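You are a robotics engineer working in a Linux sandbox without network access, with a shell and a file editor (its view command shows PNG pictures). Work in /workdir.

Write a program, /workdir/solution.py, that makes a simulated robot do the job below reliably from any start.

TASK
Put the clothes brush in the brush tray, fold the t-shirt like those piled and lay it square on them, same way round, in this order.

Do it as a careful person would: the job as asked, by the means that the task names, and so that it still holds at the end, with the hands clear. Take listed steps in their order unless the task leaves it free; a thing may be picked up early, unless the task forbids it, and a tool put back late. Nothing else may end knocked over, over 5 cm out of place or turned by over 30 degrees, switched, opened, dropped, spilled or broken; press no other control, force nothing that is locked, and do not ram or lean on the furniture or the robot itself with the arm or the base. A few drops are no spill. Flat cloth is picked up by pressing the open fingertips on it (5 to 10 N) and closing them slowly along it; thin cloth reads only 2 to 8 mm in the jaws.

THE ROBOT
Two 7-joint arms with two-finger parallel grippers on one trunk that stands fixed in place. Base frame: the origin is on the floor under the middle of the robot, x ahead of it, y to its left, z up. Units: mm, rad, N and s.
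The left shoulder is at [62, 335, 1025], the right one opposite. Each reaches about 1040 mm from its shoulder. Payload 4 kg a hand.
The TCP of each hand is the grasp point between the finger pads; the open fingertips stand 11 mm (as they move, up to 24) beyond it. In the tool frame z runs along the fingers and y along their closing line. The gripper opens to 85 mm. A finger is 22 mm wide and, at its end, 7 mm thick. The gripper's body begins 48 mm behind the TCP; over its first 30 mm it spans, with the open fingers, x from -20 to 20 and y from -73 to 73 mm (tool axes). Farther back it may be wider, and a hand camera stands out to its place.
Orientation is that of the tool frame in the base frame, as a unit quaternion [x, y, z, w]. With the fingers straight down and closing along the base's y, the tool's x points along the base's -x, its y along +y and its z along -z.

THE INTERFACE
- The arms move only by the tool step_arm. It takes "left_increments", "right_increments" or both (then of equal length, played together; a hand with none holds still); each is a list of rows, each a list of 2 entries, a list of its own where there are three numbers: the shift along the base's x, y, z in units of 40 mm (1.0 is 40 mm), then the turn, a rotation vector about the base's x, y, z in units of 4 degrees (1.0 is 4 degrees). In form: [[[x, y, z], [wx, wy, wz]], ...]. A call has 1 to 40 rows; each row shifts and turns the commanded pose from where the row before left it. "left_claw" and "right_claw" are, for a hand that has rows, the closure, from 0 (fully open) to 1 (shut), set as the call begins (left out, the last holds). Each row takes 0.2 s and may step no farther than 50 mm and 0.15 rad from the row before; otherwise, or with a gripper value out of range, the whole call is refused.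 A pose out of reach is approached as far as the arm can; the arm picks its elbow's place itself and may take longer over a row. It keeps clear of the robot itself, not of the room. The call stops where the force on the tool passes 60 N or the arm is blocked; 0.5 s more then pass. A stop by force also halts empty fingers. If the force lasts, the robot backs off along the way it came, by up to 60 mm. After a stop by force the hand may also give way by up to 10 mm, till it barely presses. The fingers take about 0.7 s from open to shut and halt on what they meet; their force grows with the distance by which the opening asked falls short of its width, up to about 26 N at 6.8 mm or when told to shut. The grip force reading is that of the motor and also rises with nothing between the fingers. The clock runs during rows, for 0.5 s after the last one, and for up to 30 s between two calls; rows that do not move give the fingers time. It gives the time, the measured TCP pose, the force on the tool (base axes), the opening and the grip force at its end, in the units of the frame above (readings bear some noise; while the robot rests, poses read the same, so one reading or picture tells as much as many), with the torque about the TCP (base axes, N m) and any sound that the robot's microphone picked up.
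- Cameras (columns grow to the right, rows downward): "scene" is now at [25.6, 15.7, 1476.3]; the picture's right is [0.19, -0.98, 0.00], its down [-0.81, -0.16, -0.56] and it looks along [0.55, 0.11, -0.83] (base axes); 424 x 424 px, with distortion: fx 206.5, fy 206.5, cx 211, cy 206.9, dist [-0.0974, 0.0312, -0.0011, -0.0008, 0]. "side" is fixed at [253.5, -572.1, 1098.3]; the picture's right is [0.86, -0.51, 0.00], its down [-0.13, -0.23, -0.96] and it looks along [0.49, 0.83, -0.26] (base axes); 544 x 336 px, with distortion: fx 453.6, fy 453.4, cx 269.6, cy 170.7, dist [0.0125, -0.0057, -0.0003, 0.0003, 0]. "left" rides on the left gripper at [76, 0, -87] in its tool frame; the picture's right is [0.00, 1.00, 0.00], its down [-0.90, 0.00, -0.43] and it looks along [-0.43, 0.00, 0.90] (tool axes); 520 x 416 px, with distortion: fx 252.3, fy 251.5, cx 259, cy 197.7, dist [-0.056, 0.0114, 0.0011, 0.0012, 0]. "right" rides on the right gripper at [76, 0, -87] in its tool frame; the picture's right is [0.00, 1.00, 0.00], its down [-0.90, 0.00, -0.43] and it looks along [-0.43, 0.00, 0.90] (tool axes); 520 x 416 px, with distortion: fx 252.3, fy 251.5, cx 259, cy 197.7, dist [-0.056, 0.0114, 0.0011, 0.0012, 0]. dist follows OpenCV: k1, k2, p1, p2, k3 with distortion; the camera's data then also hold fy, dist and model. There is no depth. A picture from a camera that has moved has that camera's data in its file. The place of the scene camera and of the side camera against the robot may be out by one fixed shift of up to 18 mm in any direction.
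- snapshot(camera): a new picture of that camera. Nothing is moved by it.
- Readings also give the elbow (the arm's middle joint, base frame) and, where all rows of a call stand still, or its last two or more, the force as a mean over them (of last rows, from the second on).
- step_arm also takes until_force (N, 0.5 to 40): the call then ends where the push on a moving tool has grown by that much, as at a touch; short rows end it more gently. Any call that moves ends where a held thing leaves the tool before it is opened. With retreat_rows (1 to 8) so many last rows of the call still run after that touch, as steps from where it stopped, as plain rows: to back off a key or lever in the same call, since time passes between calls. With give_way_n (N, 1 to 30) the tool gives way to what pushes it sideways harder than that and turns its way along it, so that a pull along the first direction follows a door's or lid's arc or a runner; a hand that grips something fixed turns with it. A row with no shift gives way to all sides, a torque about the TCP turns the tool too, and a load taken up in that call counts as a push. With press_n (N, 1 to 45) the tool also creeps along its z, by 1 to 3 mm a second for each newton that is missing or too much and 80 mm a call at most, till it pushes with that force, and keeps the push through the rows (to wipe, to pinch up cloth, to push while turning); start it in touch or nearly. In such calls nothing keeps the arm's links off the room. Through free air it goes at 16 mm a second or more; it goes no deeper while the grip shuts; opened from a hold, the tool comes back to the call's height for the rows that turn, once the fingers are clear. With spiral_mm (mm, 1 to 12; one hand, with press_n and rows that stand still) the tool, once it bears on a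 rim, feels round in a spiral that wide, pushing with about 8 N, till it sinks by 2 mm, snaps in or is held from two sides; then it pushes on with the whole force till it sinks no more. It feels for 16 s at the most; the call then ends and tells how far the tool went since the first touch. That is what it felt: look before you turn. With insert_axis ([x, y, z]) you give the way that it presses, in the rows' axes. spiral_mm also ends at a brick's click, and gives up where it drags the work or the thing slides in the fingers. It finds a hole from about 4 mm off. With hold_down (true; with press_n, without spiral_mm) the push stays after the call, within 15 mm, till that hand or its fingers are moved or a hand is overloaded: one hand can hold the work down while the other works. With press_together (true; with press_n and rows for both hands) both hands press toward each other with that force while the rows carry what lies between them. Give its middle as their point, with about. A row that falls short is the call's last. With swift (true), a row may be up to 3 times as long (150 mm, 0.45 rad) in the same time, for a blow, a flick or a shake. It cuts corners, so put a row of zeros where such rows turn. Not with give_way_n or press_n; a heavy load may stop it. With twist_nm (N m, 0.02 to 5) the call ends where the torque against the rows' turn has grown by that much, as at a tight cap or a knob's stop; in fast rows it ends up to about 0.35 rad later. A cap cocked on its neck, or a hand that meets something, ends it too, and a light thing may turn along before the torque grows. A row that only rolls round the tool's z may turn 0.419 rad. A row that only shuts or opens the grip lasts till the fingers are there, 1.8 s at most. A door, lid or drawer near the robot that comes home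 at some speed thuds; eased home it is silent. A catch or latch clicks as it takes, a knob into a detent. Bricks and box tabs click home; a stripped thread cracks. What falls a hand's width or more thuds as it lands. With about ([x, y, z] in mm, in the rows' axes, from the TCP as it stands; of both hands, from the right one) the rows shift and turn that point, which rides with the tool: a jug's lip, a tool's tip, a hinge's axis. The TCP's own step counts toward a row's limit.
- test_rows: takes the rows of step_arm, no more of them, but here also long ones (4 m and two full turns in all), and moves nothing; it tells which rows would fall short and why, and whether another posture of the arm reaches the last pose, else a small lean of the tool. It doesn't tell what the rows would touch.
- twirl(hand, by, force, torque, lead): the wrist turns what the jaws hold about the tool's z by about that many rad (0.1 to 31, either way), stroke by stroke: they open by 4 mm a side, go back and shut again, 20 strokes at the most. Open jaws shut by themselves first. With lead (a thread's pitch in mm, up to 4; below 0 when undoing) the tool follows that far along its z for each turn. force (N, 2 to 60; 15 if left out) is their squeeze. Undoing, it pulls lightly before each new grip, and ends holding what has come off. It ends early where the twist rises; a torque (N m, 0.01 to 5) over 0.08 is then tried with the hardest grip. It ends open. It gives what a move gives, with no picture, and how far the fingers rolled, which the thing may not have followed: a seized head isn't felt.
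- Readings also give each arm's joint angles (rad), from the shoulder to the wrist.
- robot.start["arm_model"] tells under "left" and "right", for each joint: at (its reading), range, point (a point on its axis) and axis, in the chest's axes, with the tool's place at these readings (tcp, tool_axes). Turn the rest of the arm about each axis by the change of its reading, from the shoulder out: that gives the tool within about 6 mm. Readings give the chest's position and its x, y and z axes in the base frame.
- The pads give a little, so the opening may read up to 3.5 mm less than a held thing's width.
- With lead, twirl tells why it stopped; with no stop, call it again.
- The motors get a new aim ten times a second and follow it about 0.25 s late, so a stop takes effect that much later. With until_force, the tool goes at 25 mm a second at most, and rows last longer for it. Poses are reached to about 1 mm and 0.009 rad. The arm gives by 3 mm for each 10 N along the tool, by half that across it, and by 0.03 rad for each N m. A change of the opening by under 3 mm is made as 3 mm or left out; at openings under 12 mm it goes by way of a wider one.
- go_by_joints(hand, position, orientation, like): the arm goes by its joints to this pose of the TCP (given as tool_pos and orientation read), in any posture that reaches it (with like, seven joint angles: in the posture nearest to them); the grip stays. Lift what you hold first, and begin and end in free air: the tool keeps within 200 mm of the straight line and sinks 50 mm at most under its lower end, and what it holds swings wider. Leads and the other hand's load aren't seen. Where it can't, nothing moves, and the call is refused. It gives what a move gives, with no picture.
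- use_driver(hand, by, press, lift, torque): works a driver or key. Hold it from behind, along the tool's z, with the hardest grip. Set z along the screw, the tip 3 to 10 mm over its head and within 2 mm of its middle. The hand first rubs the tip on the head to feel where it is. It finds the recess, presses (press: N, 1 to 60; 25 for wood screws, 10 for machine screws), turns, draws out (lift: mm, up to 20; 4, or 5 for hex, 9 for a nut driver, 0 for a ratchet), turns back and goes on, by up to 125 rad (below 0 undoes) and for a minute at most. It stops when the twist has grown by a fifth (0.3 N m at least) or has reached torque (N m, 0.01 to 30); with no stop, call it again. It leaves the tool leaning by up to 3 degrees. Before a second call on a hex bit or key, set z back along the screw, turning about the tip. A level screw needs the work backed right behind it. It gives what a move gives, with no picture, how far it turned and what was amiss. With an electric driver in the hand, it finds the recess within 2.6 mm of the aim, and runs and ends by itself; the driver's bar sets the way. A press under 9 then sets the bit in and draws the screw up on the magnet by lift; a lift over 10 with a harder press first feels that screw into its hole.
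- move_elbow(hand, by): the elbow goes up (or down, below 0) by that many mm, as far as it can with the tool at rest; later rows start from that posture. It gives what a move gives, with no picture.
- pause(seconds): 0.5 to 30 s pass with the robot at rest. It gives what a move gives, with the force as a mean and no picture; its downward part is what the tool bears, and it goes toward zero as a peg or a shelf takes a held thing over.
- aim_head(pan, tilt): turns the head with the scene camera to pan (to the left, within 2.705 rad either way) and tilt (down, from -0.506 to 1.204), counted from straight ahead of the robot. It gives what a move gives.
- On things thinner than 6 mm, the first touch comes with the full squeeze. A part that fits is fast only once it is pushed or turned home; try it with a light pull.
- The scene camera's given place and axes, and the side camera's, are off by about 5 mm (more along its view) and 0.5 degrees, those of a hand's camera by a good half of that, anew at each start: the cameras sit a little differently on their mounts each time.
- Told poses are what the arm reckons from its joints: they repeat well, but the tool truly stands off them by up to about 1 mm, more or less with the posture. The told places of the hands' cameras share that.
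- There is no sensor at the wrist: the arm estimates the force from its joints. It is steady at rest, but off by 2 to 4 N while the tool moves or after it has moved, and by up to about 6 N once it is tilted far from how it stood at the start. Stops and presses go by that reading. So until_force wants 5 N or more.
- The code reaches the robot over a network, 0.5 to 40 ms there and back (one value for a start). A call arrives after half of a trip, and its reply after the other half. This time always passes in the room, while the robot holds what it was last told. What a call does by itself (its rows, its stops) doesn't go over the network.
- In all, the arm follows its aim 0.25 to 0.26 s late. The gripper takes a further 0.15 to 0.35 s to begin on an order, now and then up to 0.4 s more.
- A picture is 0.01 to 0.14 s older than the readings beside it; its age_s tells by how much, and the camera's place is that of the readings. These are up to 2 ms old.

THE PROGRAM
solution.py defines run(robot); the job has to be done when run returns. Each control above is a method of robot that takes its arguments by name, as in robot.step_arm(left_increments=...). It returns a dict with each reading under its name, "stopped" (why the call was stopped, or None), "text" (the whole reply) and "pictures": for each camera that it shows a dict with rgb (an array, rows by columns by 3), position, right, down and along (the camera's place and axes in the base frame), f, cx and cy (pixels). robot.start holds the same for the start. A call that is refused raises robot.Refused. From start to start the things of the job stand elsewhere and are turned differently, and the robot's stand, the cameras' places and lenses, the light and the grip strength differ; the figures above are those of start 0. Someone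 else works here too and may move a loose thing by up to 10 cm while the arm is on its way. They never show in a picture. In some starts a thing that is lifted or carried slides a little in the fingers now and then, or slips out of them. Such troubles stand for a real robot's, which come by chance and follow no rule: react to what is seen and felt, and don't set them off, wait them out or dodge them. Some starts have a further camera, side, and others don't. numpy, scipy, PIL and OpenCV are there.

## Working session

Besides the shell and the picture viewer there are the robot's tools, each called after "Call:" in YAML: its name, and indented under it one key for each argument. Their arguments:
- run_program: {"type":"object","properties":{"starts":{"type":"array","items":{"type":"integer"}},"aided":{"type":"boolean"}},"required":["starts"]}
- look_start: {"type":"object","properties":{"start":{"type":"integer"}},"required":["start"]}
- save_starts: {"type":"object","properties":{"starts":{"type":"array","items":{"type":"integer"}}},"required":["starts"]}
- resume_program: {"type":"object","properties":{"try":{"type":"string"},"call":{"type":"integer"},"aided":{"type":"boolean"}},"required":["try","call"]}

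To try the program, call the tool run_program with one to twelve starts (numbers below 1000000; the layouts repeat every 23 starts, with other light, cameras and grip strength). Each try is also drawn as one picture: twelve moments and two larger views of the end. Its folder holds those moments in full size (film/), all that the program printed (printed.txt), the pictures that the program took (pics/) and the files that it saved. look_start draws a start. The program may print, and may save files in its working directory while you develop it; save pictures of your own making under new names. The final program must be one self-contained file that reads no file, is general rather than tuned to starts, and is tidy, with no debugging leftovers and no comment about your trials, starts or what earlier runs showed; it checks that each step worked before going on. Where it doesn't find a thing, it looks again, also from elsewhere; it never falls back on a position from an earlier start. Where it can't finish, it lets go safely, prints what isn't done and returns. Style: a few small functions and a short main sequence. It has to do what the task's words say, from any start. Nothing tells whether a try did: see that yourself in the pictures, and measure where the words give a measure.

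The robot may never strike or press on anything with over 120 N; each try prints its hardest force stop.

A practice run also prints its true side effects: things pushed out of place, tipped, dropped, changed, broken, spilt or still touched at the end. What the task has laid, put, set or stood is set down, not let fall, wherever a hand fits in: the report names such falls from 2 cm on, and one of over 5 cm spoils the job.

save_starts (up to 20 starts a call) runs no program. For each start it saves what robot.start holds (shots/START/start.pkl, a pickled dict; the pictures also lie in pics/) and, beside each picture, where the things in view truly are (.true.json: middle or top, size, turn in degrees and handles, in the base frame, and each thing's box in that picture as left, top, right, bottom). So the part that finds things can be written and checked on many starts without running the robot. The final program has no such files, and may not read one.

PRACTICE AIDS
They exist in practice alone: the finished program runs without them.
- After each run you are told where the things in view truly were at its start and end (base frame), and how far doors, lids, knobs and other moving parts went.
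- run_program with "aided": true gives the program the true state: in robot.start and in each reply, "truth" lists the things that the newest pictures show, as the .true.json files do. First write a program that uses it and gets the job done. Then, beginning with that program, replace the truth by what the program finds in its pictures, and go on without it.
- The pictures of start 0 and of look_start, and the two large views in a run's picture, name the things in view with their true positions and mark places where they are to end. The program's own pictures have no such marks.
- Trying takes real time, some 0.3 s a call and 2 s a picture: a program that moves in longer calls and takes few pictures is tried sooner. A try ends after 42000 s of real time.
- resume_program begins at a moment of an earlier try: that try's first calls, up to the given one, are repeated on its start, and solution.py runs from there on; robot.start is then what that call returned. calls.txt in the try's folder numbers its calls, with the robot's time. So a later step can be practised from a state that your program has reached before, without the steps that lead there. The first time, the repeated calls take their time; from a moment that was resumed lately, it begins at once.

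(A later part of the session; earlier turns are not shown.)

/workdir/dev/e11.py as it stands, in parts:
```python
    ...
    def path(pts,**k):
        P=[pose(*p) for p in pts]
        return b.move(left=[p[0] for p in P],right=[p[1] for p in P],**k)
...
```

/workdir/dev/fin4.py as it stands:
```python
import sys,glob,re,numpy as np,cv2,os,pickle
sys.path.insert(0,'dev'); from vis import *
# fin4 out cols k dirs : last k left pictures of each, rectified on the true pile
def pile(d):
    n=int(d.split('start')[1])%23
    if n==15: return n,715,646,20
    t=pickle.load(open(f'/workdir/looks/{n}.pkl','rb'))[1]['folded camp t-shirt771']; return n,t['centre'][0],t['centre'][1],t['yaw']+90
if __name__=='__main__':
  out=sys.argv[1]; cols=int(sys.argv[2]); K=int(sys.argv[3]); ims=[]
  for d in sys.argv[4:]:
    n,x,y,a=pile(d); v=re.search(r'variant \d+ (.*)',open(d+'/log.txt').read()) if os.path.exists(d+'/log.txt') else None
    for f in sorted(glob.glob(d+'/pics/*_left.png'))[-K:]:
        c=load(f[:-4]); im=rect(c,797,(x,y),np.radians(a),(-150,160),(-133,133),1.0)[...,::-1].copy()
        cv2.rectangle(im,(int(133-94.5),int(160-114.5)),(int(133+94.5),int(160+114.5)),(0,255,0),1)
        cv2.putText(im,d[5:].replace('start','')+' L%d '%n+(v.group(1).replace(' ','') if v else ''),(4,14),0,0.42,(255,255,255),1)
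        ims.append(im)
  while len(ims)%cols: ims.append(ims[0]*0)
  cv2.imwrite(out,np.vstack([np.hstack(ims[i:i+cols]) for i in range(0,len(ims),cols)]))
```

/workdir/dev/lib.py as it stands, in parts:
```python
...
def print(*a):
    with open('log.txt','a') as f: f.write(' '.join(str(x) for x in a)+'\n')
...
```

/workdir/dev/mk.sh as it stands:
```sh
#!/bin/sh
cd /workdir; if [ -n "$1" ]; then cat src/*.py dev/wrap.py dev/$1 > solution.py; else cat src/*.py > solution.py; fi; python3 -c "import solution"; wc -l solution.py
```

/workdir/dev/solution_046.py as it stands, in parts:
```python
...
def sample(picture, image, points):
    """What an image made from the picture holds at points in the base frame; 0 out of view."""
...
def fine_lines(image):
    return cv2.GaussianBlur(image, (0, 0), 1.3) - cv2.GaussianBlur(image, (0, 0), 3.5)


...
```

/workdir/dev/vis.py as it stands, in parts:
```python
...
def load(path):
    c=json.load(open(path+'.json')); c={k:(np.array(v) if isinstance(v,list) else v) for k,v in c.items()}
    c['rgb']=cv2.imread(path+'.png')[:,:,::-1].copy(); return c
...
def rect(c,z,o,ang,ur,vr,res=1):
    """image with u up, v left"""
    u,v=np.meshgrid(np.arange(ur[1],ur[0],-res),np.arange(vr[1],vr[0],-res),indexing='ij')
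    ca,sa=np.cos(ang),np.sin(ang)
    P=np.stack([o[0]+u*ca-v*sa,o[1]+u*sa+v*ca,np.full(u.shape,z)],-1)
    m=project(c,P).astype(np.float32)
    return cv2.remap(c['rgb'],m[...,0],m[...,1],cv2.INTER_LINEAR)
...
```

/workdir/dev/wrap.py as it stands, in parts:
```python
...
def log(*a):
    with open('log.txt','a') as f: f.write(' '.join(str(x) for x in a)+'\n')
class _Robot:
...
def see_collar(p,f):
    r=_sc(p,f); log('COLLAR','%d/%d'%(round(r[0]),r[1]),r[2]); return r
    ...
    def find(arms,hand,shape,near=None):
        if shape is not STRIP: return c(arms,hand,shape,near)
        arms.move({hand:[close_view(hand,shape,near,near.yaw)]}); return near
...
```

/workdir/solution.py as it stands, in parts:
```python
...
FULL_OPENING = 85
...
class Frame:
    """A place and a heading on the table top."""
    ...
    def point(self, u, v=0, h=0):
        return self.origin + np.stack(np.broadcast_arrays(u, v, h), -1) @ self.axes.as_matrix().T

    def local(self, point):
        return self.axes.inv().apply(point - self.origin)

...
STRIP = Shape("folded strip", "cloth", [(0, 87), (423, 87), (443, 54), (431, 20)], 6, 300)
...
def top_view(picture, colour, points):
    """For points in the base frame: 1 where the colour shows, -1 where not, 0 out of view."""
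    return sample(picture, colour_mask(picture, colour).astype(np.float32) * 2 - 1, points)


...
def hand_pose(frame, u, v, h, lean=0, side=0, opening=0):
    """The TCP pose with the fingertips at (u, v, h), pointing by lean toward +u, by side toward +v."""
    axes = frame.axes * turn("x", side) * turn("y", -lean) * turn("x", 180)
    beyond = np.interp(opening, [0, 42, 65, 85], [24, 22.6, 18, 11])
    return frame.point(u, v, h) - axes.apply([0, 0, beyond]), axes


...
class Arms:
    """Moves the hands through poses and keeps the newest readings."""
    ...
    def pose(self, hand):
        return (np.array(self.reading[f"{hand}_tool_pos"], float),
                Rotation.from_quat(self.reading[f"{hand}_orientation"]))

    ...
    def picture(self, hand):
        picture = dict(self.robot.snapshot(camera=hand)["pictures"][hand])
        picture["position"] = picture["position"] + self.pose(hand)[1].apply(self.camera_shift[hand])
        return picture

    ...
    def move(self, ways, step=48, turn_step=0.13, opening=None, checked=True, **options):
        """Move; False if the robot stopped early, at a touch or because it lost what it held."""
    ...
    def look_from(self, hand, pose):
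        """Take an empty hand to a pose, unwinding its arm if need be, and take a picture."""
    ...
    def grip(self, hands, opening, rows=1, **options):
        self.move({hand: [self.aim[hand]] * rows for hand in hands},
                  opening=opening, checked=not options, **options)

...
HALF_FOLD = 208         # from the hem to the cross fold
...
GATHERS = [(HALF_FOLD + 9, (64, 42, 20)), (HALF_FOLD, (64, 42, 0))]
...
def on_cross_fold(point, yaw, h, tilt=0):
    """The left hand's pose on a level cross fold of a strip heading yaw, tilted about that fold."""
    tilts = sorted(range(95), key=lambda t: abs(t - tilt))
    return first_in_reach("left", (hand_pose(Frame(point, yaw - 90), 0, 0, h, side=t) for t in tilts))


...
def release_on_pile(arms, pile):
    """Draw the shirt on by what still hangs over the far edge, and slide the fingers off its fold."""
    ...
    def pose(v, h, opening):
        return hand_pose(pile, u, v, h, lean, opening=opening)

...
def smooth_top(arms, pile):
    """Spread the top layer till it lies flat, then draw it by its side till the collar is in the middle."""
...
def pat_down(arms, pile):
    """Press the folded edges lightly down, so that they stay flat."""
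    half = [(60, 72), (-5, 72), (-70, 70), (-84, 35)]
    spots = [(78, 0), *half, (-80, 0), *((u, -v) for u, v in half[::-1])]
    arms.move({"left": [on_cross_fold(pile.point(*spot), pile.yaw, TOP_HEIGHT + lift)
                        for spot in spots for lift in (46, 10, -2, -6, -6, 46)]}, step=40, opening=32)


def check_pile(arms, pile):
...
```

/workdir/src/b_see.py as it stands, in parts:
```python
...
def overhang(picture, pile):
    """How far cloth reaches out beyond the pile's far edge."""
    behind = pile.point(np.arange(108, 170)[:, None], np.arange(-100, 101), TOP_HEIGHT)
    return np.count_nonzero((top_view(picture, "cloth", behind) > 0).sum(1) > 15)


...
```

View /workdir/pics/a.png

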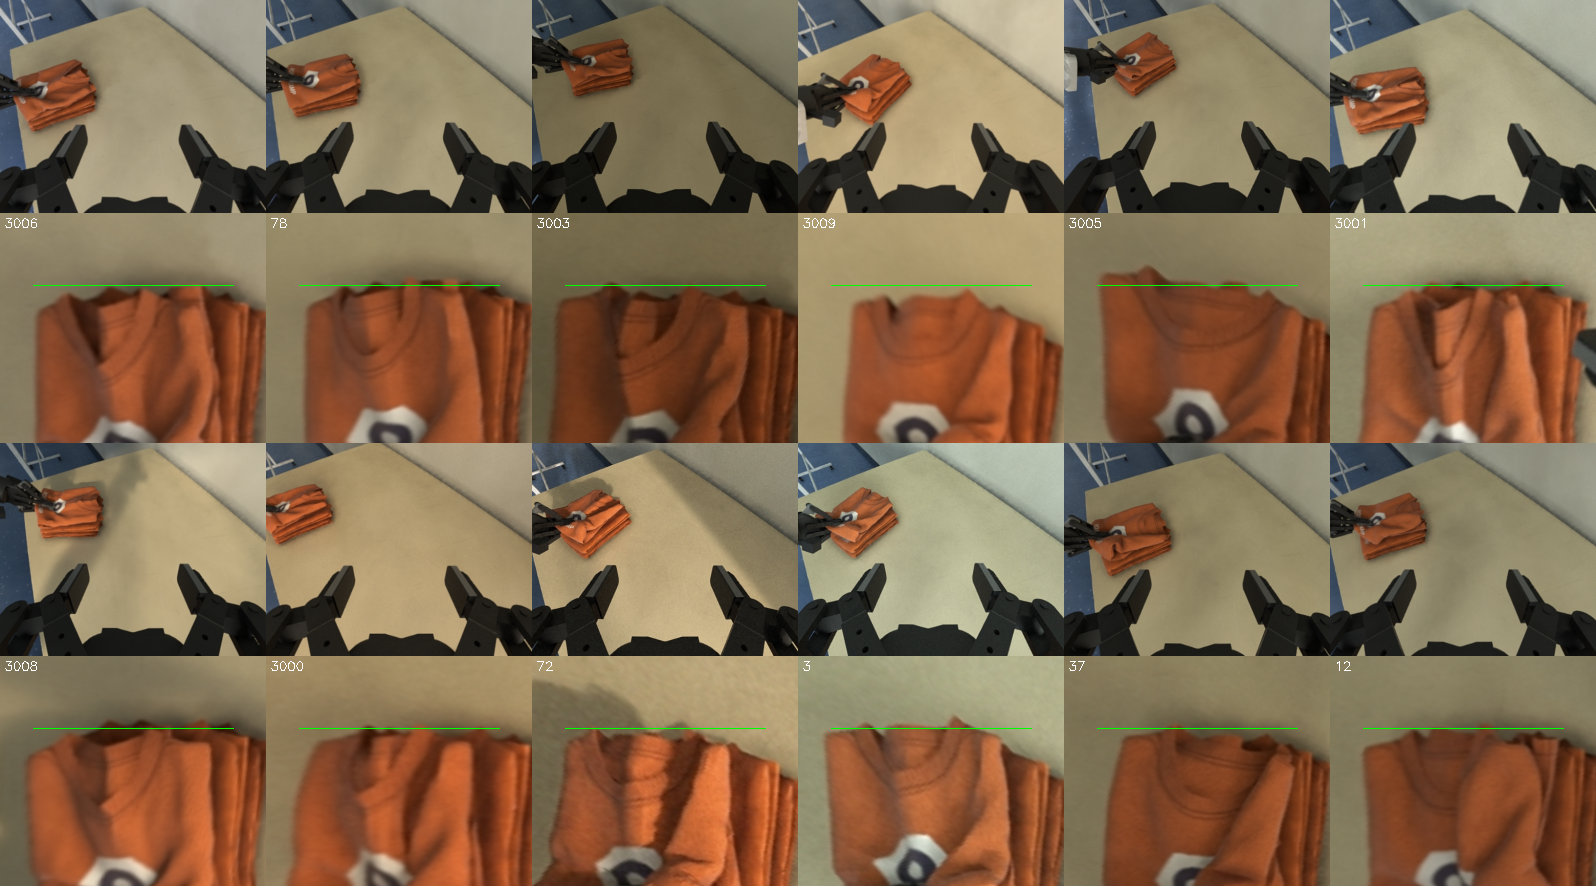

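View /workdir/pics/f.png

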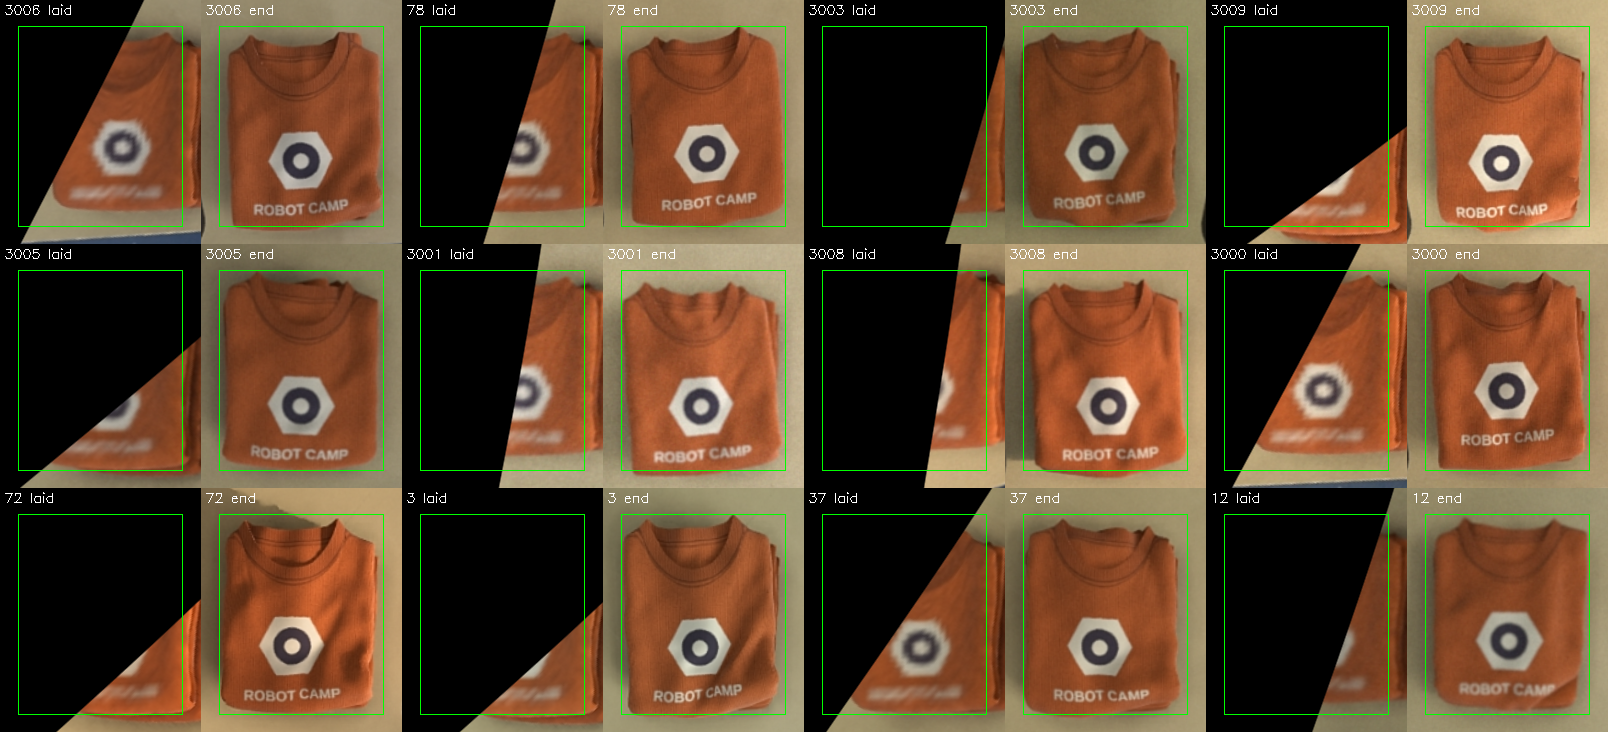

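```bash
cd /workdir && sed -i 's/np.arange(108, 170)/np.arange(110, 170)/' src/b_see.py && cat src/*.py dev/wrap.py > solution.py; cat >> solution.py <<'E'
def run(robot):
    r=_Robot(robot); arms=Arms(r); pile=Frame((627,537),-1)
    release_on_pile(arms,pile); smooth_top(arms,pile); pat_down(arms,pile); check_pile(arms,pile)
E
```

```text
(no output)
```

Call:
resume_program:
  try: "046_start3006"
  call: 78
  aided: true

```text
start 3006: the program ran to its end; ended at 188 s after 20 calls; force stops 0; side effects: none; picture: runs/049_start3006/film.png
truly, at the start (base frame, mm): clothes brush middle [708.0, -63.0, 754.0], turned -11.0 degrees; brush tray top [637.0, -230.0, 744.0], turned 21.0 degrees; orange camp t-shirt middle [757.0, 180.0, 742.0], its own corners (two of the hem, then the upper outer ends) [[517.0, 335.0, 742.0], [533.0, 3.0, 742.0], [883.0, -67.0, 743.0], [860.0, 437.0, 743.0]], the middle of its top edge [959.0, 189.0, 742.0], 100% lying open; brush tray middle [637.0, -230.0, 754.0], turned 21.0 degrees; folded camp t-shirt middle [627.0, 537.0, 771.0], turned -91.0 degrees; folded camp t-shirt middle [626.0, 525.0, 750.0], turned -94.0 degrees
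truly, at the end (base frame, mm): clothes brush middle [639.0, -229.0, 758.0], turned 22.0 degrees; brush tray top [637.0, -230.0, 744.0], turned 21.0 degrees; orange camp t-shirt middle [613.0, 528.0, 794.0], its own corners (two of the hem, then the upper outer ends) [[737.0, 517.0, 790.0], [747.0, 497.0, 797.0], [628.0, 576.0, 795.0], [615.0, 464.0, 792.0]], the middle of its top edge [700.0, 522.0, 801.0], 26% lying open; folded camp t-shirt middle [627.0, 537.0, 771.0], turned -91.0 degrees; folded camp t-shirt middle [626.0, 525.0, 750.0], turned -94.0 degrees; brush tray middle [637.0, -230.0, 754.0], turned 21.0 degrees
```

```bash
cd /workdir && dev/mk.sh; grep -E "OVERHANG|truth|COLLAR|FINAL|release" runs/049_start3006/log.txt | cut -c1-420; python3 dev/fin4.py pics/f.png 5 5 runs/049_start3006; python3 - <<'E'
import cv2,glob,numpy as np,sys
sys.path.insert(0,'dev'); from vis import *; from fin4 import pile
d='runs/049_start3006'; f=sorted(glob.glob(d+'/pics/*_right.png'))[-1]; n,x,y,a=pile(d)
im=rect(load(f[:-4]),797,(x,y),np.radians(a),(-150,160),(-133,133),1.0)[...,::-1].copy(); cv2.line(im,(33,50),(233,50),(0,255,0),1)
cv2.imwrite('pics/f.png',np.hstack([im,cv2.imread('pics/f.png')]))
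E
```

```text
605 solution.py
release_on_pile t=144.8 wall=425  | r [740.6, 242.7, 1003.5] F[-0.3, -0.3, 2.1] w85.2 g0.1 q[0.3, 1.1, -0.9, 0.8, 0.4, 0.5, 0.4]
snap right picture release_on_pile
   truth ('own_corners', [[131, -20, 40], [144, -32, 52], [20, 46, 58], [15, -66, 56]]) ('neck', [98, -2, 62]) ('centre', [11, -6, 59]) 829.0 0.23
OVERHANG 30
release_on_pile t=147.6 wall=488  | r [549.3, -190.1, 1038.7] F[-0.8, -1.3, 0.4] w85.2 g0.1 q[-1.1, 1.2, -1.6, 2.0, 0.6, 0.3, 0.7]
release_on_pile t=148.7 wall=514  | l [526.6, 538.0, 815.0] F[0.0, 3.1, 1.0] w6.5 g15.6 q[-0.7, 0.8, 0.1, 2.3, 0.8, -0.9, 1.5]
release_on_pile t=150.4 wall=539  | l [539.8, 538.0, 829.7] F[0.6, 3.2, 0.2] w54.7 g0.0 q[-0.7, 0.7, 0.1, 2.3, 0.8, -0.8, 1.4]
release_on_pile t=153.5 wall=554  | l [521.0, 538.7, 942.3] F[1.0, 1.7, -0.1] w54.7 g0.1 q[-0.1, 0.4, 0.5, 1.7, 2.7, -0.9, -0.7]
   truth ('own_corners', [[108, -18, 48], [121, -30, 57], [-5, 45, 57], [-9, -67, 56]]) ('neck', [74, -3, 62]) ('centre', [-14, -6, 58]) 828.0 0.25
COLLAR -8/0 24
   truth ('own_corners', [[109, -18, 49], [122, -35, 58], [0, 42, 56], [-9, -69, 55]]) ('neck', [73, -9, 56]) ('centre', [-13, -7, 56]) 827.0 0.26
COLLAR -8/0 None
   truth ('own_corners', [[110, -18, 50], [121, -38, 57], [0, 39, 55], [-11, -73, 52]]) ('neck', [73, -14, 61]) ('centre', [-14, -9, 54]) 815.0 0.26
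FINAL {'name': 'orange camp t-shirt', 'centre': [613.0, 528.0, 794.0], 'corners': [[747.0, 575.0, 790.0], [531.0, 626.0, 797.0], [528.0, 444.0, 791.0], [743.0, 477.0, 794.0]], 'top_z': 815.0, 'own_corners': [[737.0, 517.0, 790.0], [747.0, 497.0, 797.0], [628.0, 576.0, 795.0], [615.0, 464.0, 792.0]], 'lies_open': 0.26, 'neck': [700.0, 522.0, 801.0]}
COLLAR -7/-9 None
```

View /workdir/pics/f.png

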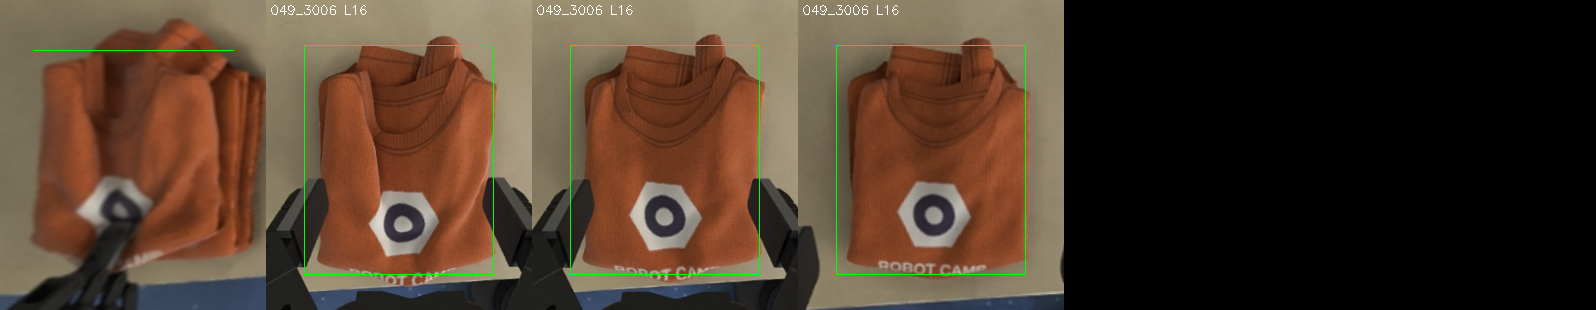

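```bash
cd /workdir && cat src/*.py dev/wrap.py > solution.py; cat >> solution.py <<'E'
def run(robot):
    r=_Robot(robot); arms=Arms(r); p,ax=arms.pose('left'); x=ax.apply([1,0,0]); yaw=np.degrees(np.arctan2(x[1],x[0]))+90
    tip=p+ax.apply([0,0,24]); strip=Frame(Frame(tip,yaw).point(-217),yaw); log('strip',strip.origin,strip.yaw)
    def look(tag):
        arms.picture('left'); arms.picture('right'); t=_G['cloth']; log('AT',tag,strip.local(np.array(t['own_corners']+[t['neck']])).round().astype(int).tolist(),t['top_z'],arms.opening('left'))
    look('open')
    position, axes = on_cross_fold(strip.point(208), strip.yaw, 8)
    arms.move({"left": [(position + axes.apply([0, 0, 13]), axes)]}, step=15)
    for opening in (64,42,0):
        arms.grip(["left"], opening, rows=1 if opening else 2, press_n=7); look(opening)
    arms.move({"left": [on_cross_fold(strip.point(208), strip.yaw, 50)]}, step=25, checked=False); look('up')
E
```

```text
(no output)
```

Call:
resume_program:
  try: "046_start3006"
  call: 67
  aided: true

```text
start 3006: the program ran to its end; ended at 125 s after 15 calls; force stops 0; side effects: camp tee is still touched; picture: runs/050_start3006/film.png
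truly, at the start (base frame, mm): clothes brush middle [708.0, -63.0, 754.0], turned -11.0 degrees; brush tray top [637.0, -230.0, 744.0], turned 21.0 degrees; orange camp t-shirt middle [757.0, 180.0, 742.0], its own corners (two of the hem, then the upper outer ends) [[517.0, 335.0, 742.0], [533.0, 3.0, 742.0], [883.0, -67.0, 743.0], [860.0, 437.0, 743.0]], the middle of its top edge [959.0, 189.0, 742.0], 100% lying open; brush tray middle [637.0, -230.0, 754.0], turned 21.0 degrees; folded camp t-shirt middle [627.0, 537.0, 771.0], turned -91.0 degrees; folded camp t-shirt middle [626.0, 525.0, 750.0], turned -94.0 degrees
truly, at the end (base frame, mm): clothes brush middle [639.0, -229.0, 758.0], turned 22.0 degrees; brush tray top [637.0, -230.0, 744.0], turned 21.0 degrees; orange camp t-shirt middle [685.0, 157.0, 763.0], its own corners (two of the hem, then the upper outer ends) [[596.0, 15.0, 742.0], [640.0, -20.0, 742.0], [671.0, 239.0, 745.0], [771.0, 182.0, 741.0]], the middle of its top edge [751.0, 295.0, 742.0], 37% lying open; brush tray middle [637.0, -230.0, 754.0], turned 21.0 degrees; folded camp t-shirt middle [626.0, 525.0, 750.0], turned -94.0 degrees; folded camp t-shirt middle [627.0, 537.0, 771.0], turned -91.0 degrees
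```

Call:
resume_program:
  try: "046_start3011"
  call: 67
  aided: true

```text
start 3011: the program ran to its end; ended at 121 s after 15 calls; force stops 0; side effects: camp tee is still touched; picture: runs/051_start3011/film.png
truly, at the start (base frame, mm): clothes brush middle [676.0, -89.0, 754.0], turned -1.0 degrees; brush tray top [682.0, -225.0, 744.0], turned -5.0 degrees; orange camp t-shirt middle [746.0, 174.0, 742.0], its own corners (two of the hem, then the upper outer ends) [[490.0, 300.0, 742.0], [544.0, -28.0, 742.0], [900.0, -56.0, 743.0], [817.0, 442.0, 743.0]], the middle of its top edge [945.0, 207.0, 742.0], 100% lying open; brush tray middle [682.0, -225.0, 754.0], turned -5.0 degrees
truly, at the end (base frame, mm): clothes brush middle [682.0, -226.0, 758.0], turned -6.0 degrees; brush tray top [682.0, -225.0, 744.0], turned -5.0 degrees; orange camp t-shirt middle [684.0, 156.0, 766.0], its own corners (two of the hem, then the upper outer ends) [[643.0, 34.0, 741.0], [649.0, 13.0, 742.0], [647.0, 234.0, 748.0], [768.0, 184.0, 741.0]], the middle of its top edge [738.0, 292.0, 742.0], 33% lying open; brush tray middle [682.0, -225.0, 754.0], turned -5.0 degrees; folded camp t-shirt middle [704.0, 570.0, 750.0], turned -84.0 degrees; folded camp t-shirt middle [704.0, 580.0, 771.0], turned -82.0 degrees
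```

```bash
cd /workdir && dev/mk.sh; grep -hE "^AT|^strip|^grip" runs/05[01]_start*/log.txt | cut -c1-150; python3 - <<'E'
import cv2,glob,numpy as np
rows=[]
for d in sorted(glob.glob('runs/05[01]_start*')):
    L=sorted(glob.glob(d+'/pics/*_left.png'))[-5:]; R=sorted(glob.glob(d+'/pics/*_right.png'))[-5:]
    rows.append(np.hstack([cv2.resize(cv2.imread(x),(320,256),interpolation=cv2.INTER_AREA) for x in L]))
    rows.append(np.hstack([cv2.resize(cv2.imread(x)[120:300,160:320],(320,360),interpolation=cv2.INTER_CUBIC) for x in R]))
cv2.imwrite('pics/a.png',np.vstack(rows))
E
```

```text
605 solution.py
strip [599.54424639 -34.69659984 740.        ] 66.4576476005384
AT open [[13, 16, 2], [14, -37, 2], [325, 45, 5], [318, -70, 1], [409, -3, 2]] 776.0 85.2
grip t=119.2 wall=481  | l [685.2, 157.1, 761.8] F[0.2, 1.6, 9.2] w62.9 g3.5 q[0.3, 1.1, -0.0, 1.0, 0.1, 1.1, 0.1]
AT 64 [[14, 17, 2], [14, -37, 2], [315, 44, 5], [311, -71, 1], [401, -4, 2]] 775.0 62.9
grip t=121.5 wall=518  | l [684.0, 154.9, 766.6] F[0.4, 1.3, 6.8] w42.0 g1.5 q[0.3, 1.1, -0.1, 1.0, 0.1, 1.1, 0.1]
AT 42 [[20, 19, 2], [16, -35, 2], [300, 43, 5], [295, -72, 1], [386, -5, 2]] 779.0 42.0
grip t=124.1 wall=567  | l [684.4, 156.1, 768.8] F[0.0, 1.5, 6.6] w7.7 g22.6 q[0.2, 1.1, -0.1, 1.0, 0.1, 1.1, 0.1]
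AT 0 [[37, 20, 2], [25, -30, 2], [291, 42, 5], [286, -71, 1], [374, -6, 2]] 788.0 7.7
AT up [[44, 23, 2], [30, -31, 2], [279, 44, 5], [267, -71, 1], [363, -7, 2]] 825.0 7.2
strip [611.92268721 -53.62302649 740.        ] 71.24295150863799
AT open [[55, 2, 1], [49, -17, 2], [329, 60, 9], [327, -71, 1], [416, -3, 2]] 785.0 85.1
grip t=116.3 wall=453  | l [681.0, 144.1, 762.4] F[-1.2, 2.3, 8.2] w65.0 g2.9 q[0.3, 1.1, 0.1, 1.0, -0.1, 1.1, 0.1]
AT 64 [[59, 2, 1], [52, -16, 2], [320, 59, 9], [320, -72, 1], [408, -3, 2]] 787.0 65.0
grip t=118.1 wall=481  | l [681.8, 144.8, 767.2] F[0.0, 3.0, 8.8] w39.9 g2.6 q[0.3, 1.1, 0.1, 1.0, -0.1, 1.1, 0.1]
AT 42 [[71, 1, 2], [60, -14, 2], [308, 57, 9], [307, -73, 1], [396, -5, 2]] 794.0 39.9
grip t=120.0 wall=525  | l [680.8, 144.0, 769.5] F[-0.2, 2.7, 7.4] w8.0 g30.3 q[0.3, 1.1, 0.1, 1.0, -0.1, 1.1, 0.1]
AT 0 [[86, -6, 1], [71, -14, 2], [293, 55, 9], [289, -74, 1], [380, -8, 2]] 800.0 8.0
AT up [[93, -1, 1], [75, -14, 2], [284, 59, 8], [275, -71, 1], [368, -8, 2]] 838.0 8.0
```

View /workdir/pics/a.png

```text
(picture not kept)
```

```bash
cd /workdir; wc -l solution.py; python3 - <<'E'
import glob,re,numpy as np
for d in sorted(glob.glob('runs/04[0238]*')):
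    try: L=open(d+'/log.txt').read().split('\n')
    except: continue
    i=[k for k,l in enumerate(L) if l.startswith('follow')]
    j=[k for k,l in enumerate(L) if l.startswith('snap left') and 'smooth_top' in l]
    if not i or not j: continue
    def T(l): return dict(eval('['+l.split('truth')[1].rsplit(')',1)[0].replace(') (','),(')+')]'))
    a=T(L[i[0]-1]); b=T(L[j[0]+1])
    P=[l for l in L if l.startswith(('pinch_middle/fold','grip/pinch_middle'))]
    f=lambda l:(re.search(r' F\[(.*?)\]',l).group(1).split(', ')[2]+'/'+re.search(r' w([\d.]+) g([\d.]+)',l).group(1)+'/'+re.search(r' w([\d.]+) g([\d.]+)',l).group(2))
    print(d[5:],'LEFT' if 'left the tool' in P[5] else '    ','hang',a['own_corners'][0][2],a['own_corners'][1][2],'end',b['own_corners'][0][0],b['own_corners'][1][0],b['neck'][0],'|',*[f(l) for l in P[2:6]])
E
```

```text
605 solution.py
040_start1 LEFT hang 27 2 end 87 100 103 | 9.8/64.0/4.3 9.2/40.5/1.7 7.9/18.5/1.5 -2.0/20.0/0.0
040_start12      hang 7 2 end 105 128 91 | 6.6/65.2/1.8 8.8/42.0/2.1 7.1/19.9/2.7 2.2/19.2/0.0
040_start14      hang 6 2 end 105 114 98 | 6.8/64.7/2.6 8.7/42.4/1.8 8.3/19.2/1.6 -1.4/18.9/0.0
040_start2      hang 25 22 end 86 87 99 | 8.8/63.2/3.8 7.9/40.3/1.8 7.1/19.2/2.9 -1.7/18.5/0.1
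040_start3 LEFT hang 4 1 end 106 135 97 | 9.1/65.3/3.4 8.9/41.9/1.9 6.6/19.5/2.0 0.5/19.1/0.0
040_start37 LEFT hang 1 2 end 114 135 98 | 8.4/63.6/4.2 13.0/41.6/3.2 6.2/19.1/1.8 -0.4/18.7/0.0
040_start4      hang 26 8 end 85 100 100 | 8.6/66.1/3.3 10.2/41.6/1.6 10.7/19.2/2.1 -1.0/18.5/0.1
040_start41      hang 2 3 end 146 118 91 | 8.7/63.6/3.5 9.9/41.2/1.8 6.9/18.4/1.3 -0.6/18.4/0.1
040_start5      hang 2 2 end 121 122 98 | 9.5/64.7/2.8 7.9/43.2/2.7 9.1/19.1/1.7 -1.8/18.8/0.4
040_start56      hang 17 2 end 95 113 94 | 8.3/64.4/3.3 9.4/41.6/2.2 9.3/20.5/1.6 -2.0/20.1/0.1
040_start7 LEFT hang 17 9 end 97 99 105 | 7.7/64.4/3.3 9.2/42.2/2.8 8.3/19.6/1.8 -0.6/19.2/0.1
040_start9      hang 6 2 end 106 118 98 | 10.3/64.8/3.9 9.8/43.2/2.5 7.6/19.5/1.3 1.5/18.9/0.1
042_start16      hang 17 1 end 87 107 91 | 9.6/64.3/3.6 9.5/42.0/2.7 8.6/19.9/2.6 0.3/19.2/0.1
042_start17      hang 14 6 end 93 87 91 | 9.5/66.0/2.7 8.6/42.0/2.3 8.5/17.5/3.3 -1.1/16.3/0.0
042_start20      hang 26 2 end 77 118 92 | 9.6/64.5/3.8 7.4/42.4/2.1 9.1/18.5/2.1 -1.2/18.1/0.2
042_start21      hang 27 4 end 76 98 91 | 10.6/64.0/3.5 7.7/41.2/2.4 8.2/19.1/1.8 -0.6/18.8/0.0
042_start22      hang 26 1 end 77 101 92 | 9.9/65.1/4.1 9.1/42.8/1.8 7.2/17.2/2.0 -3.0/16.4/0.3
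042_start3      hang 7 7 end 100 95 94 | 11.5/65.7/3.7 8.7/41.9/2.1 8.6/20.5/1.7 0.2/20.1/0.1
042_start37      hang 28 23 end 78 83 90 | 9.1/62.7/3.8 9.0/41.1/3.1 6.0/17.6/2.2 -1.0/17.2/0.2
042_start41      hang 29 9 end 75 95 85 | 9.5/64.8/3.6 9.3/40.8/1.8 7.7/19.2/2.2 -0.3/18.8/0.1
042_start44      hang 26 6 end 79 96 93 | 10.0/64.0/3.2 10.0/40.8/2.4 7.0/20.0/1.5 0.2/19.6/0.0
042_start51      hang 16 3 end 86 96 88 | 8.3/63.7/4.1 7.4/39.7/2.3 8.0/17.9/2.7 1.0/17.6/0.3
042_start56      hang 27 12 end 80 88 93 | 8.8/64.4/4.0 10.1/40.3/3.0 8.3/18.8/2.7 -1.4/18.5/0.1
042_start64      hang 27 17 end 75 84 96 | 9.9/64.8/3.8 8.2/42.0/2.6 8.2/18.4/1.2 0.4/17.7/0.0
043_start17      hang 29 23 end 82 86 95 | 8.1/64.3/2.9 9.0/42.0/2.6 8.2/19.9/2.6 -0.8/19.2/0.4
043_start70      hang 30 7 end 85 100 98 | 9.7/64.8/3.3 8.1/42.0/2.1 7.3/20.4/2.6 -1.1/19.5/0.2
043_start71      hang 19 2 end 94 111 97 | 8.3/65.3/2.8 8.6/41.5/2.8 7.9/19.0/1.6 -1.4/18.7/0.2
043_start72      hang 11 1 end 106 122 98 | 7.6/62.9/2.3 9.6/42.1/2.0 7.3/19.7/3.1 -2.2/18.9/0.4
043_start75      hang 25 2 end 85 113 100 | 9.7/64.8/3.1 9.4/42.0/2.3 4.7/19.2/2.0 -0.3/18.4/0.1
043_start76      hang 30 21 end 84 90 107 | 10.1/65.2/2.6 7.7/42.1/2.4 8.6/19.4/2.0 -1.2/19.1/0.1
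043_start78 LEFT hang 2 2 end 117 140 96 | 7.9/64.8/2.3 10.5/40.3/2.6 7.2/19.5/1.2 0.6/19.2/0.0
043_start80 LEFT hang 20 2 end 97 114 103 | 8.7/65.2/3.2 7.9/40.5/1.6 8.2/18.8/1.5 3.3/20.0/0.2
043_start81      hang 18 1 end 94 105 105 | 8.2/64.0/3.6 8.2/39.6/2.1 7.8/19.6/1.3 0.1/18.9/0.0
043_start82      hang 18 10 end 95 106 96 | 7.8/65.5/3.5 9.2/42.0/2.5 8.2/18.8/2.3 -0.2/18.0/0.0
043_start84 LEFT hang 6 2 end 108 113 106 | 9.7/64.4/3.3 10.6/41.2/2.6 9.3/19.6/1.3 1.8/19.2/0.1
043_start88 LEFT hang 19 2 end 95 110 98 | 9.8/63.9/3.3 9.4/42.5/1.6 7.1/19.7/1.2 0.6/19.7/0.1
048_start12      hang 2 7 end 103 96 99 | 6.9/64.0/2.1 7.7/42.8/1.4 8.5/18.4/1.4 0.9/18.1/0.1
048_start3      hang 15 3 end 88 99 95 | 8.4/65.7/3.0 8.7/42.9/2.7 7.1/20.5/0.7 -0.7/20.1/0.1
048_start3000      hang 30 19 end 76 81 100 | 7.2/63.6/2.8 9.8/40.1/2.0 6.9/18.7/1.7 -0.7/18.5/0.5
048_start3001      hang 15 7 end 87 90 87 | 8.6/64.4/3.6 7.8/40.9/1.6 7.9/19.1/1.3 -0.5/18.8/0.0
048_start3003 LEFT hang 19 7 end 88 95 99 | 8.1/64.8/3.8 8.8/42.0/2.6 8.1/19.5/1.4 -0.3/19.2/0.0
048_start3005 LEFT hang 4 2 end 94 100 90 | 8.5/63.6/3.1 9.6/42.4/2.4 8.2/19.6/1.8 0.9/18.8/0.0
048_start3006      hang 21 2 end 87 110 89 | 6.3/64.3/1.5 9.2/40.3/2.1 8.8/18.0/1.4 0.7/17.5/0.3
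048_start3008      hang 17 1 end 78 104 86 | 8.5/65.6/3.5 9.7/42.5/3.5 8.4/20.5/2.0 -0.1/19.6/0.3
048_start3009      hang 17 10 end 87 93 91 | 8.7/62.1/3.6 7.3/40.9/1.8 9.8/20.0/1.5 1.1/19.1/0.2
048_start37      hang 20 2 end 86 102 94 | 8.7/62.5/3.7 9.0/41.1/2.6 6.9/17.6/1.4 -0.4/17.2/0.1
048_start72      hang 11 6 end 98 97 90 | 11.8/63.7/3.6 7.5/39.7/2.4 8.5/18.4/1.7 -2.5/18.1/0.4
048_start78      hang 18 1 end 85 109 97 | 8.0/63.2/3.1 9.4/40.9/1.8 7.6/18.3/1.7 0.0/18.0/0.0
```

```bash
cd /workdir && tail -22 runs/049_start3006/calls.txt; cat src/*.py dev/wrap.py > solution.py; cat >> solution.py <<'E'
def run(robot):
    r=_Robot(robot); arms=Arms(r); pile=Frame((627,537),-1)
    look=lambda: see_collar(arms.look_from("left", hand_pose(pile, -10, 0, 150, lean=30)), pile)
    look()
    for h,du in ((55,28),(53,15)):
        P=lambda u,h: hand_pose(pile,u,-5,h,0,opening=85)
        arms.move({'left':[P(35,130),P(35,h+15),P(35,h)]},step=30)
        arms.move({'left':[P(35+du,h)]*2},step=8)
        arms.move({'left':[P(35+du,130)]},step=30)
        look()
    pat_down(arms,pile); check_pile(arms,pile)
E
```

```text
77 140.8 s step_arm
78 142.1 s step_arm
79 144.8 s step_arm
80 144.8 s snapshot
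81 147.6 s step_arm
82 148.7 s step_arm
83 150.4 s step_arm
84 153.5 s step_arm
85 156.7 s step_arm
86 156.7 s snapshot
87 159.1 s step_arm
88 160.0 s step_arm
89 160.9 s step_arm
90 162.3 s step_arm
91 163.4 s step_arm
92 165.8 s step_arm
93 165.8 s snapshot
94 174.3 s step_arm
95 182.9 s step_arm
96 184.8 s step_arm
97 187.9 s step_arm
98 187.9 s snapshot
```

Call:
resume_program:
  try: "049_start3006"
  call: 92
  aided: true

```text
start 3006: the program ran to its end; ended at 203 s after 17 calls; force stops 0; side effects: none; picture: runs/052_start3006/film.png
truly, at the start (base frame, mm): clothes brush middle [708.0, -63.0, 754.0], turned -11.0 degrees; brush tray top [637.0, -230.0, 744.0], turned 21.0 degrees; orange camp t-shirt middle [757.0, 180.0, 742.0], its own corners (two of the hem, then the upper outer ends) [[517.0, 335.0, 742.0], [533.0, 3.0, 742.0], [883.0, -67.0, 743.0], [860.0, 437.0, 743.0]], the middle of its top edge [959.0, 189.0, 742.0], 100% lying open; brush tray middle [637.0, -230.0, 754.0], turned 21.0 degrees; folded camp t-shirt middle [627.0, 537.0, 771.0], turned -91.0 degrees; folded camp t-shirt middle [626.0, 525.0, 750.0], turned -94.0 degrees
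truly, at the end (base frame, mm): clothes brush middle [639.0, -229.0, 758.0], turned 22.0 degrees; brush tray top [637.0, -230.0, 744.0], turned 21.0 degrees; orange camp t-shirt middle [626.0, 526.0, 794.0], its own corners (two of the hem, then the upper outer ends) [[745.0, 521.0, 788.0], [758.0, 501.0, 791.0], [640.0, 574.0, 795.0], [630.0, 461.0, 795.0]], the middle of its top edge [722.0, 528.0, 796.0], 26% lying open; folded camp t-shirt middle [632.0, 536.0, 771.0], turned -90.0 degrees; folded camp t-shirt middle [630.0, 525.0, 750.0], turned -93.0 degrees; brush tray middle [637.0, -230.0, 754.0], turned 21.0 degrees
```

```bash
cd /workdir && dev/mk.sh; grep -E "truth|COLLAR" runs/052_start3006/log.txt | cut -c1-220; python3 dev/fin4.py pics/f.png 4 4 runs/052_start3006; cat > dev/neck.py <<'E'
import sys,glob,re,numpy as np,cv2
sys.path.insert(0,'dev'); from vis import *; from fin4 import pile
import solution_046 as S
def neck(picture,P,u0):
    vs=np.arange(-125,126); us=np.arange(u0,126)
    lines=S.fine_lines(S.sample(picture,np.log(picture["rgb"].sum(-1,dtype=np.float32)+12),P.point(us[:,None],vs,57)))
    du, dv = np.mgrid[-70:1, -70:71]
    seam, edge = abs(np.hypot(du, dv) - 58.5) < 1.5, abs(np.hypot(du, 1.11 * dv) - 43.7) < 1.5
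    arcs = -S.fine_lines(np.float32(seam | edge)) * (du < -12)
    fits = [cv2.matchTemplate(lines.clip(-0.01, 0.01), arcs * half, cv2.TM_CCORR) for half in (dv > 8, dv < -8)]
    row = sum(fit.max(1) for fit in fits).argmax()
    return int(us[70+row])
for d in sys.argv[1:]:
    n,x,y,a=pile(d); P=S.Frame((x,y),a); L=open(d+'/log.txt').read().split('\n')
    T=[int(re.search(r"'neck', \[(-?\d+)",L[k-1] if 'truth' in L[k-1] else L[k-3]).group(1)) for k,l in enumerate(L) if l.startswith('COLLAR')]
    F=sorted(glob.glob(d+'/pics/*_left.png'))[-len(T):]
    print(d[5:],[(neck(load(f[:-4]),P,-5),t) for f,t in zip(F,T)])
E
python3 dev/neck.py runs/052* runs/049* runs/048* runs/042* runs/043*
```

```text
605 solution.py
   truth ('own_corners', [[109, -18, 49], [122, -35, 58], [0, 42, 56], [-9, -69, 55]]) ('neck', [73, -9, 56]) ('centre', [-13, -7, 56]) 827.0 0.26
COLLAR -8/0 None
   truth ('own_corners', [[112, -16, 48], [126, -34, 54], [7, 39, 55], [-3, -73, 55]]) ('neck', [87, -6, 58]) ('centre', [-6, -9, 55]) 815.0 0.25
COLLAR -7/-4 None
   truth ('own_corners', [[112, -15, 48], [126, -34, 53], [8, 39, 55], [-1, -74, 55]]) ('neck', [90, -6, 59]) ('centre', [-5, -10, 55]) 817.0 0.25
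COLLAR -7/-4 None
   truth ('own_corners', [[113, -15, 48], [126, -35, 51], [8, 38, 55], [-2, -75, 55]]) ('neck', [90, -8, 56]) ('centre', [-6, -10, 54]) 814.0 0.26
COLLAR -7/-6 None
052_start3006 [(77, 73), (94, 87), (104, 90), (101, 90)]
049_start3006 [(70, 74), (77, 73), (78, 73)]
048_start12 [(97, 99), (96, 97), (98, 100), (101, 100)]
048_start3 [(93, 95), (96, 96)]
048_start3000 [(100, 100), (102, 96), (108, 93), (108, 95)]
048_start3001 [(86, 87), (90, 88), (90, 89)]
048_start3003 [(95, 99), (98, 100), (102, 103)]
048_start3005 [(91, 90), (95, 92)]
048_start3006 [(89, 89), (92, 89), (95, 92)]
048_start3008 [(88, 86), (92, 88), (93, 89)]
048_start3009 [(89, 91), (93, 93)]
048_start37 [(87, 94), (95, 97), (97, 98)]
048_start72 [(91, 90), (93, 92), (97, 94), (98, 94), (98, 95), (99, 96)]
048_start78 [(97, 97), (99, 95), (101, 96), (101, 96)]
042_start16 [(91, 91), (91, 87)]
042_start17 [(93, 91), (96, 93), (97, 94)]
042_start20 [(92, 92), (94, 93)]
042_start21 [(92, 91), (95, 92), (96, 95)]
042_start22 [(92, 92), (94, 93)]
042_start3 [(95, 94), (97, 94)]
042_start37 [(91, 90)]
042_start41 [(92, 85), (100, 85), (99, 90)]
042_start44 [(93, 93), (95, 91)]
042_start51 [(92, 88)]
042_start56 [(98, 93), (102, 92)]
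042_start64 [(95, 96), (97, 96)]
043_start17 [(96, 95), (97, 98), (98, 100)]
043_start70 [(104, 98)]
043_start71 [(97, 97)]
043_start72 [(102, 98), (105, 99)]
043_start75 [(100, 100)]
043_start76 [(109, 107), (106, 102), (108, 100)]
043_start78 [(99, 96), (101, 96), (101, 95)]
043_start80 [(106, 103), (109, 106)]
043_start81 [(109, 105), (111, 106)]
043_start82 [(100, 96)]
043_start84 [(108, 106), (110, 108), (110, 109)]
043_start88 [(97, 98), (97, 99)]
```

View /workdir/pics/f.png

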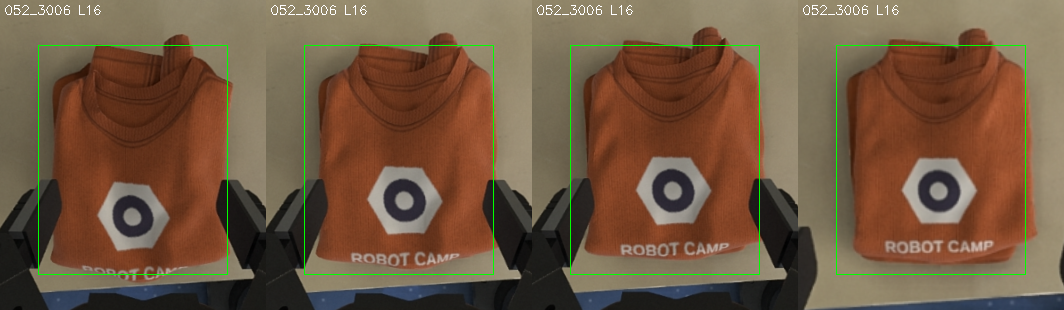

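```bash
cd /workdir && cat src/*.py dev/wrap.py > solution.py; cat >> solution.py <<'E'
def run(robot):
    r=_Robot(robot); arms=Arms(r); p,ax=arms.pose('left'); x=ax.apply([1,0,0]); yaw=np.degrees(np.arctan2(x[1],x[0]))+90
    tip=p+ax.apply([0,0,24]); strip=Frame(Frame(tip,yaw).point(-208),yaw); log('strip',strip.origin,strip.yaw)
    def look(tag):
        arms.picture('left'); pic=arms.picture('right'); t=_G['cloth']
        c=(top_view(pic,'cloth',strip.point(np.arange(-40,100)[:,None],np.arange(-100,101),3))>0).sum(1)
        log('AT',tag,strip.local(np.array(t['own_corners']+[t['neck']])).round().astype(int).tolist(),t['top_z'],arms.opening('left'),[100-int((c>n).sum()) for n in (15,60,120)])
    look('open')
    at=lambda h: on_cross_fold(strip.point(217), strip.yaw, h)
    arms.move({'left':[at(45)]*3},opening=36); arms.move({'left':[at(8)]},step=12); look('down')
    for o in (52,68,85): arms.grip(['left'],o,press_n=6)
    look('spread')
    arms.move({'left':[at(60)]},step=25,checked=False)
    s2=find(arms,'left',STRIP,strip); look('flat'); strip=s2
    above = partial(on_cross_fold, strip.point(HALF_FOLD), strip.yaw)
    arms.move({"left": [above(100), above(35)]})
    for u, openings in GATHERS:
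        position, axes = on_cross_fold(strip.point(u), strip.yaw, 8)
        arms.move({"left": [(position + axes.apply([0, 0, 13]), axes)]}, step=15)
        for opening in openings:
            arms.grip(["left"], opening, rows=1 if opening else 2, press_n=7)
        arms.move({"left": [above(40 if opening else 50)]}, step=25, checked=False)
        if opening:
            arms.grip(["left"], FULL_OPENING)
        look(opening)
E
```

```text
(no output)
```

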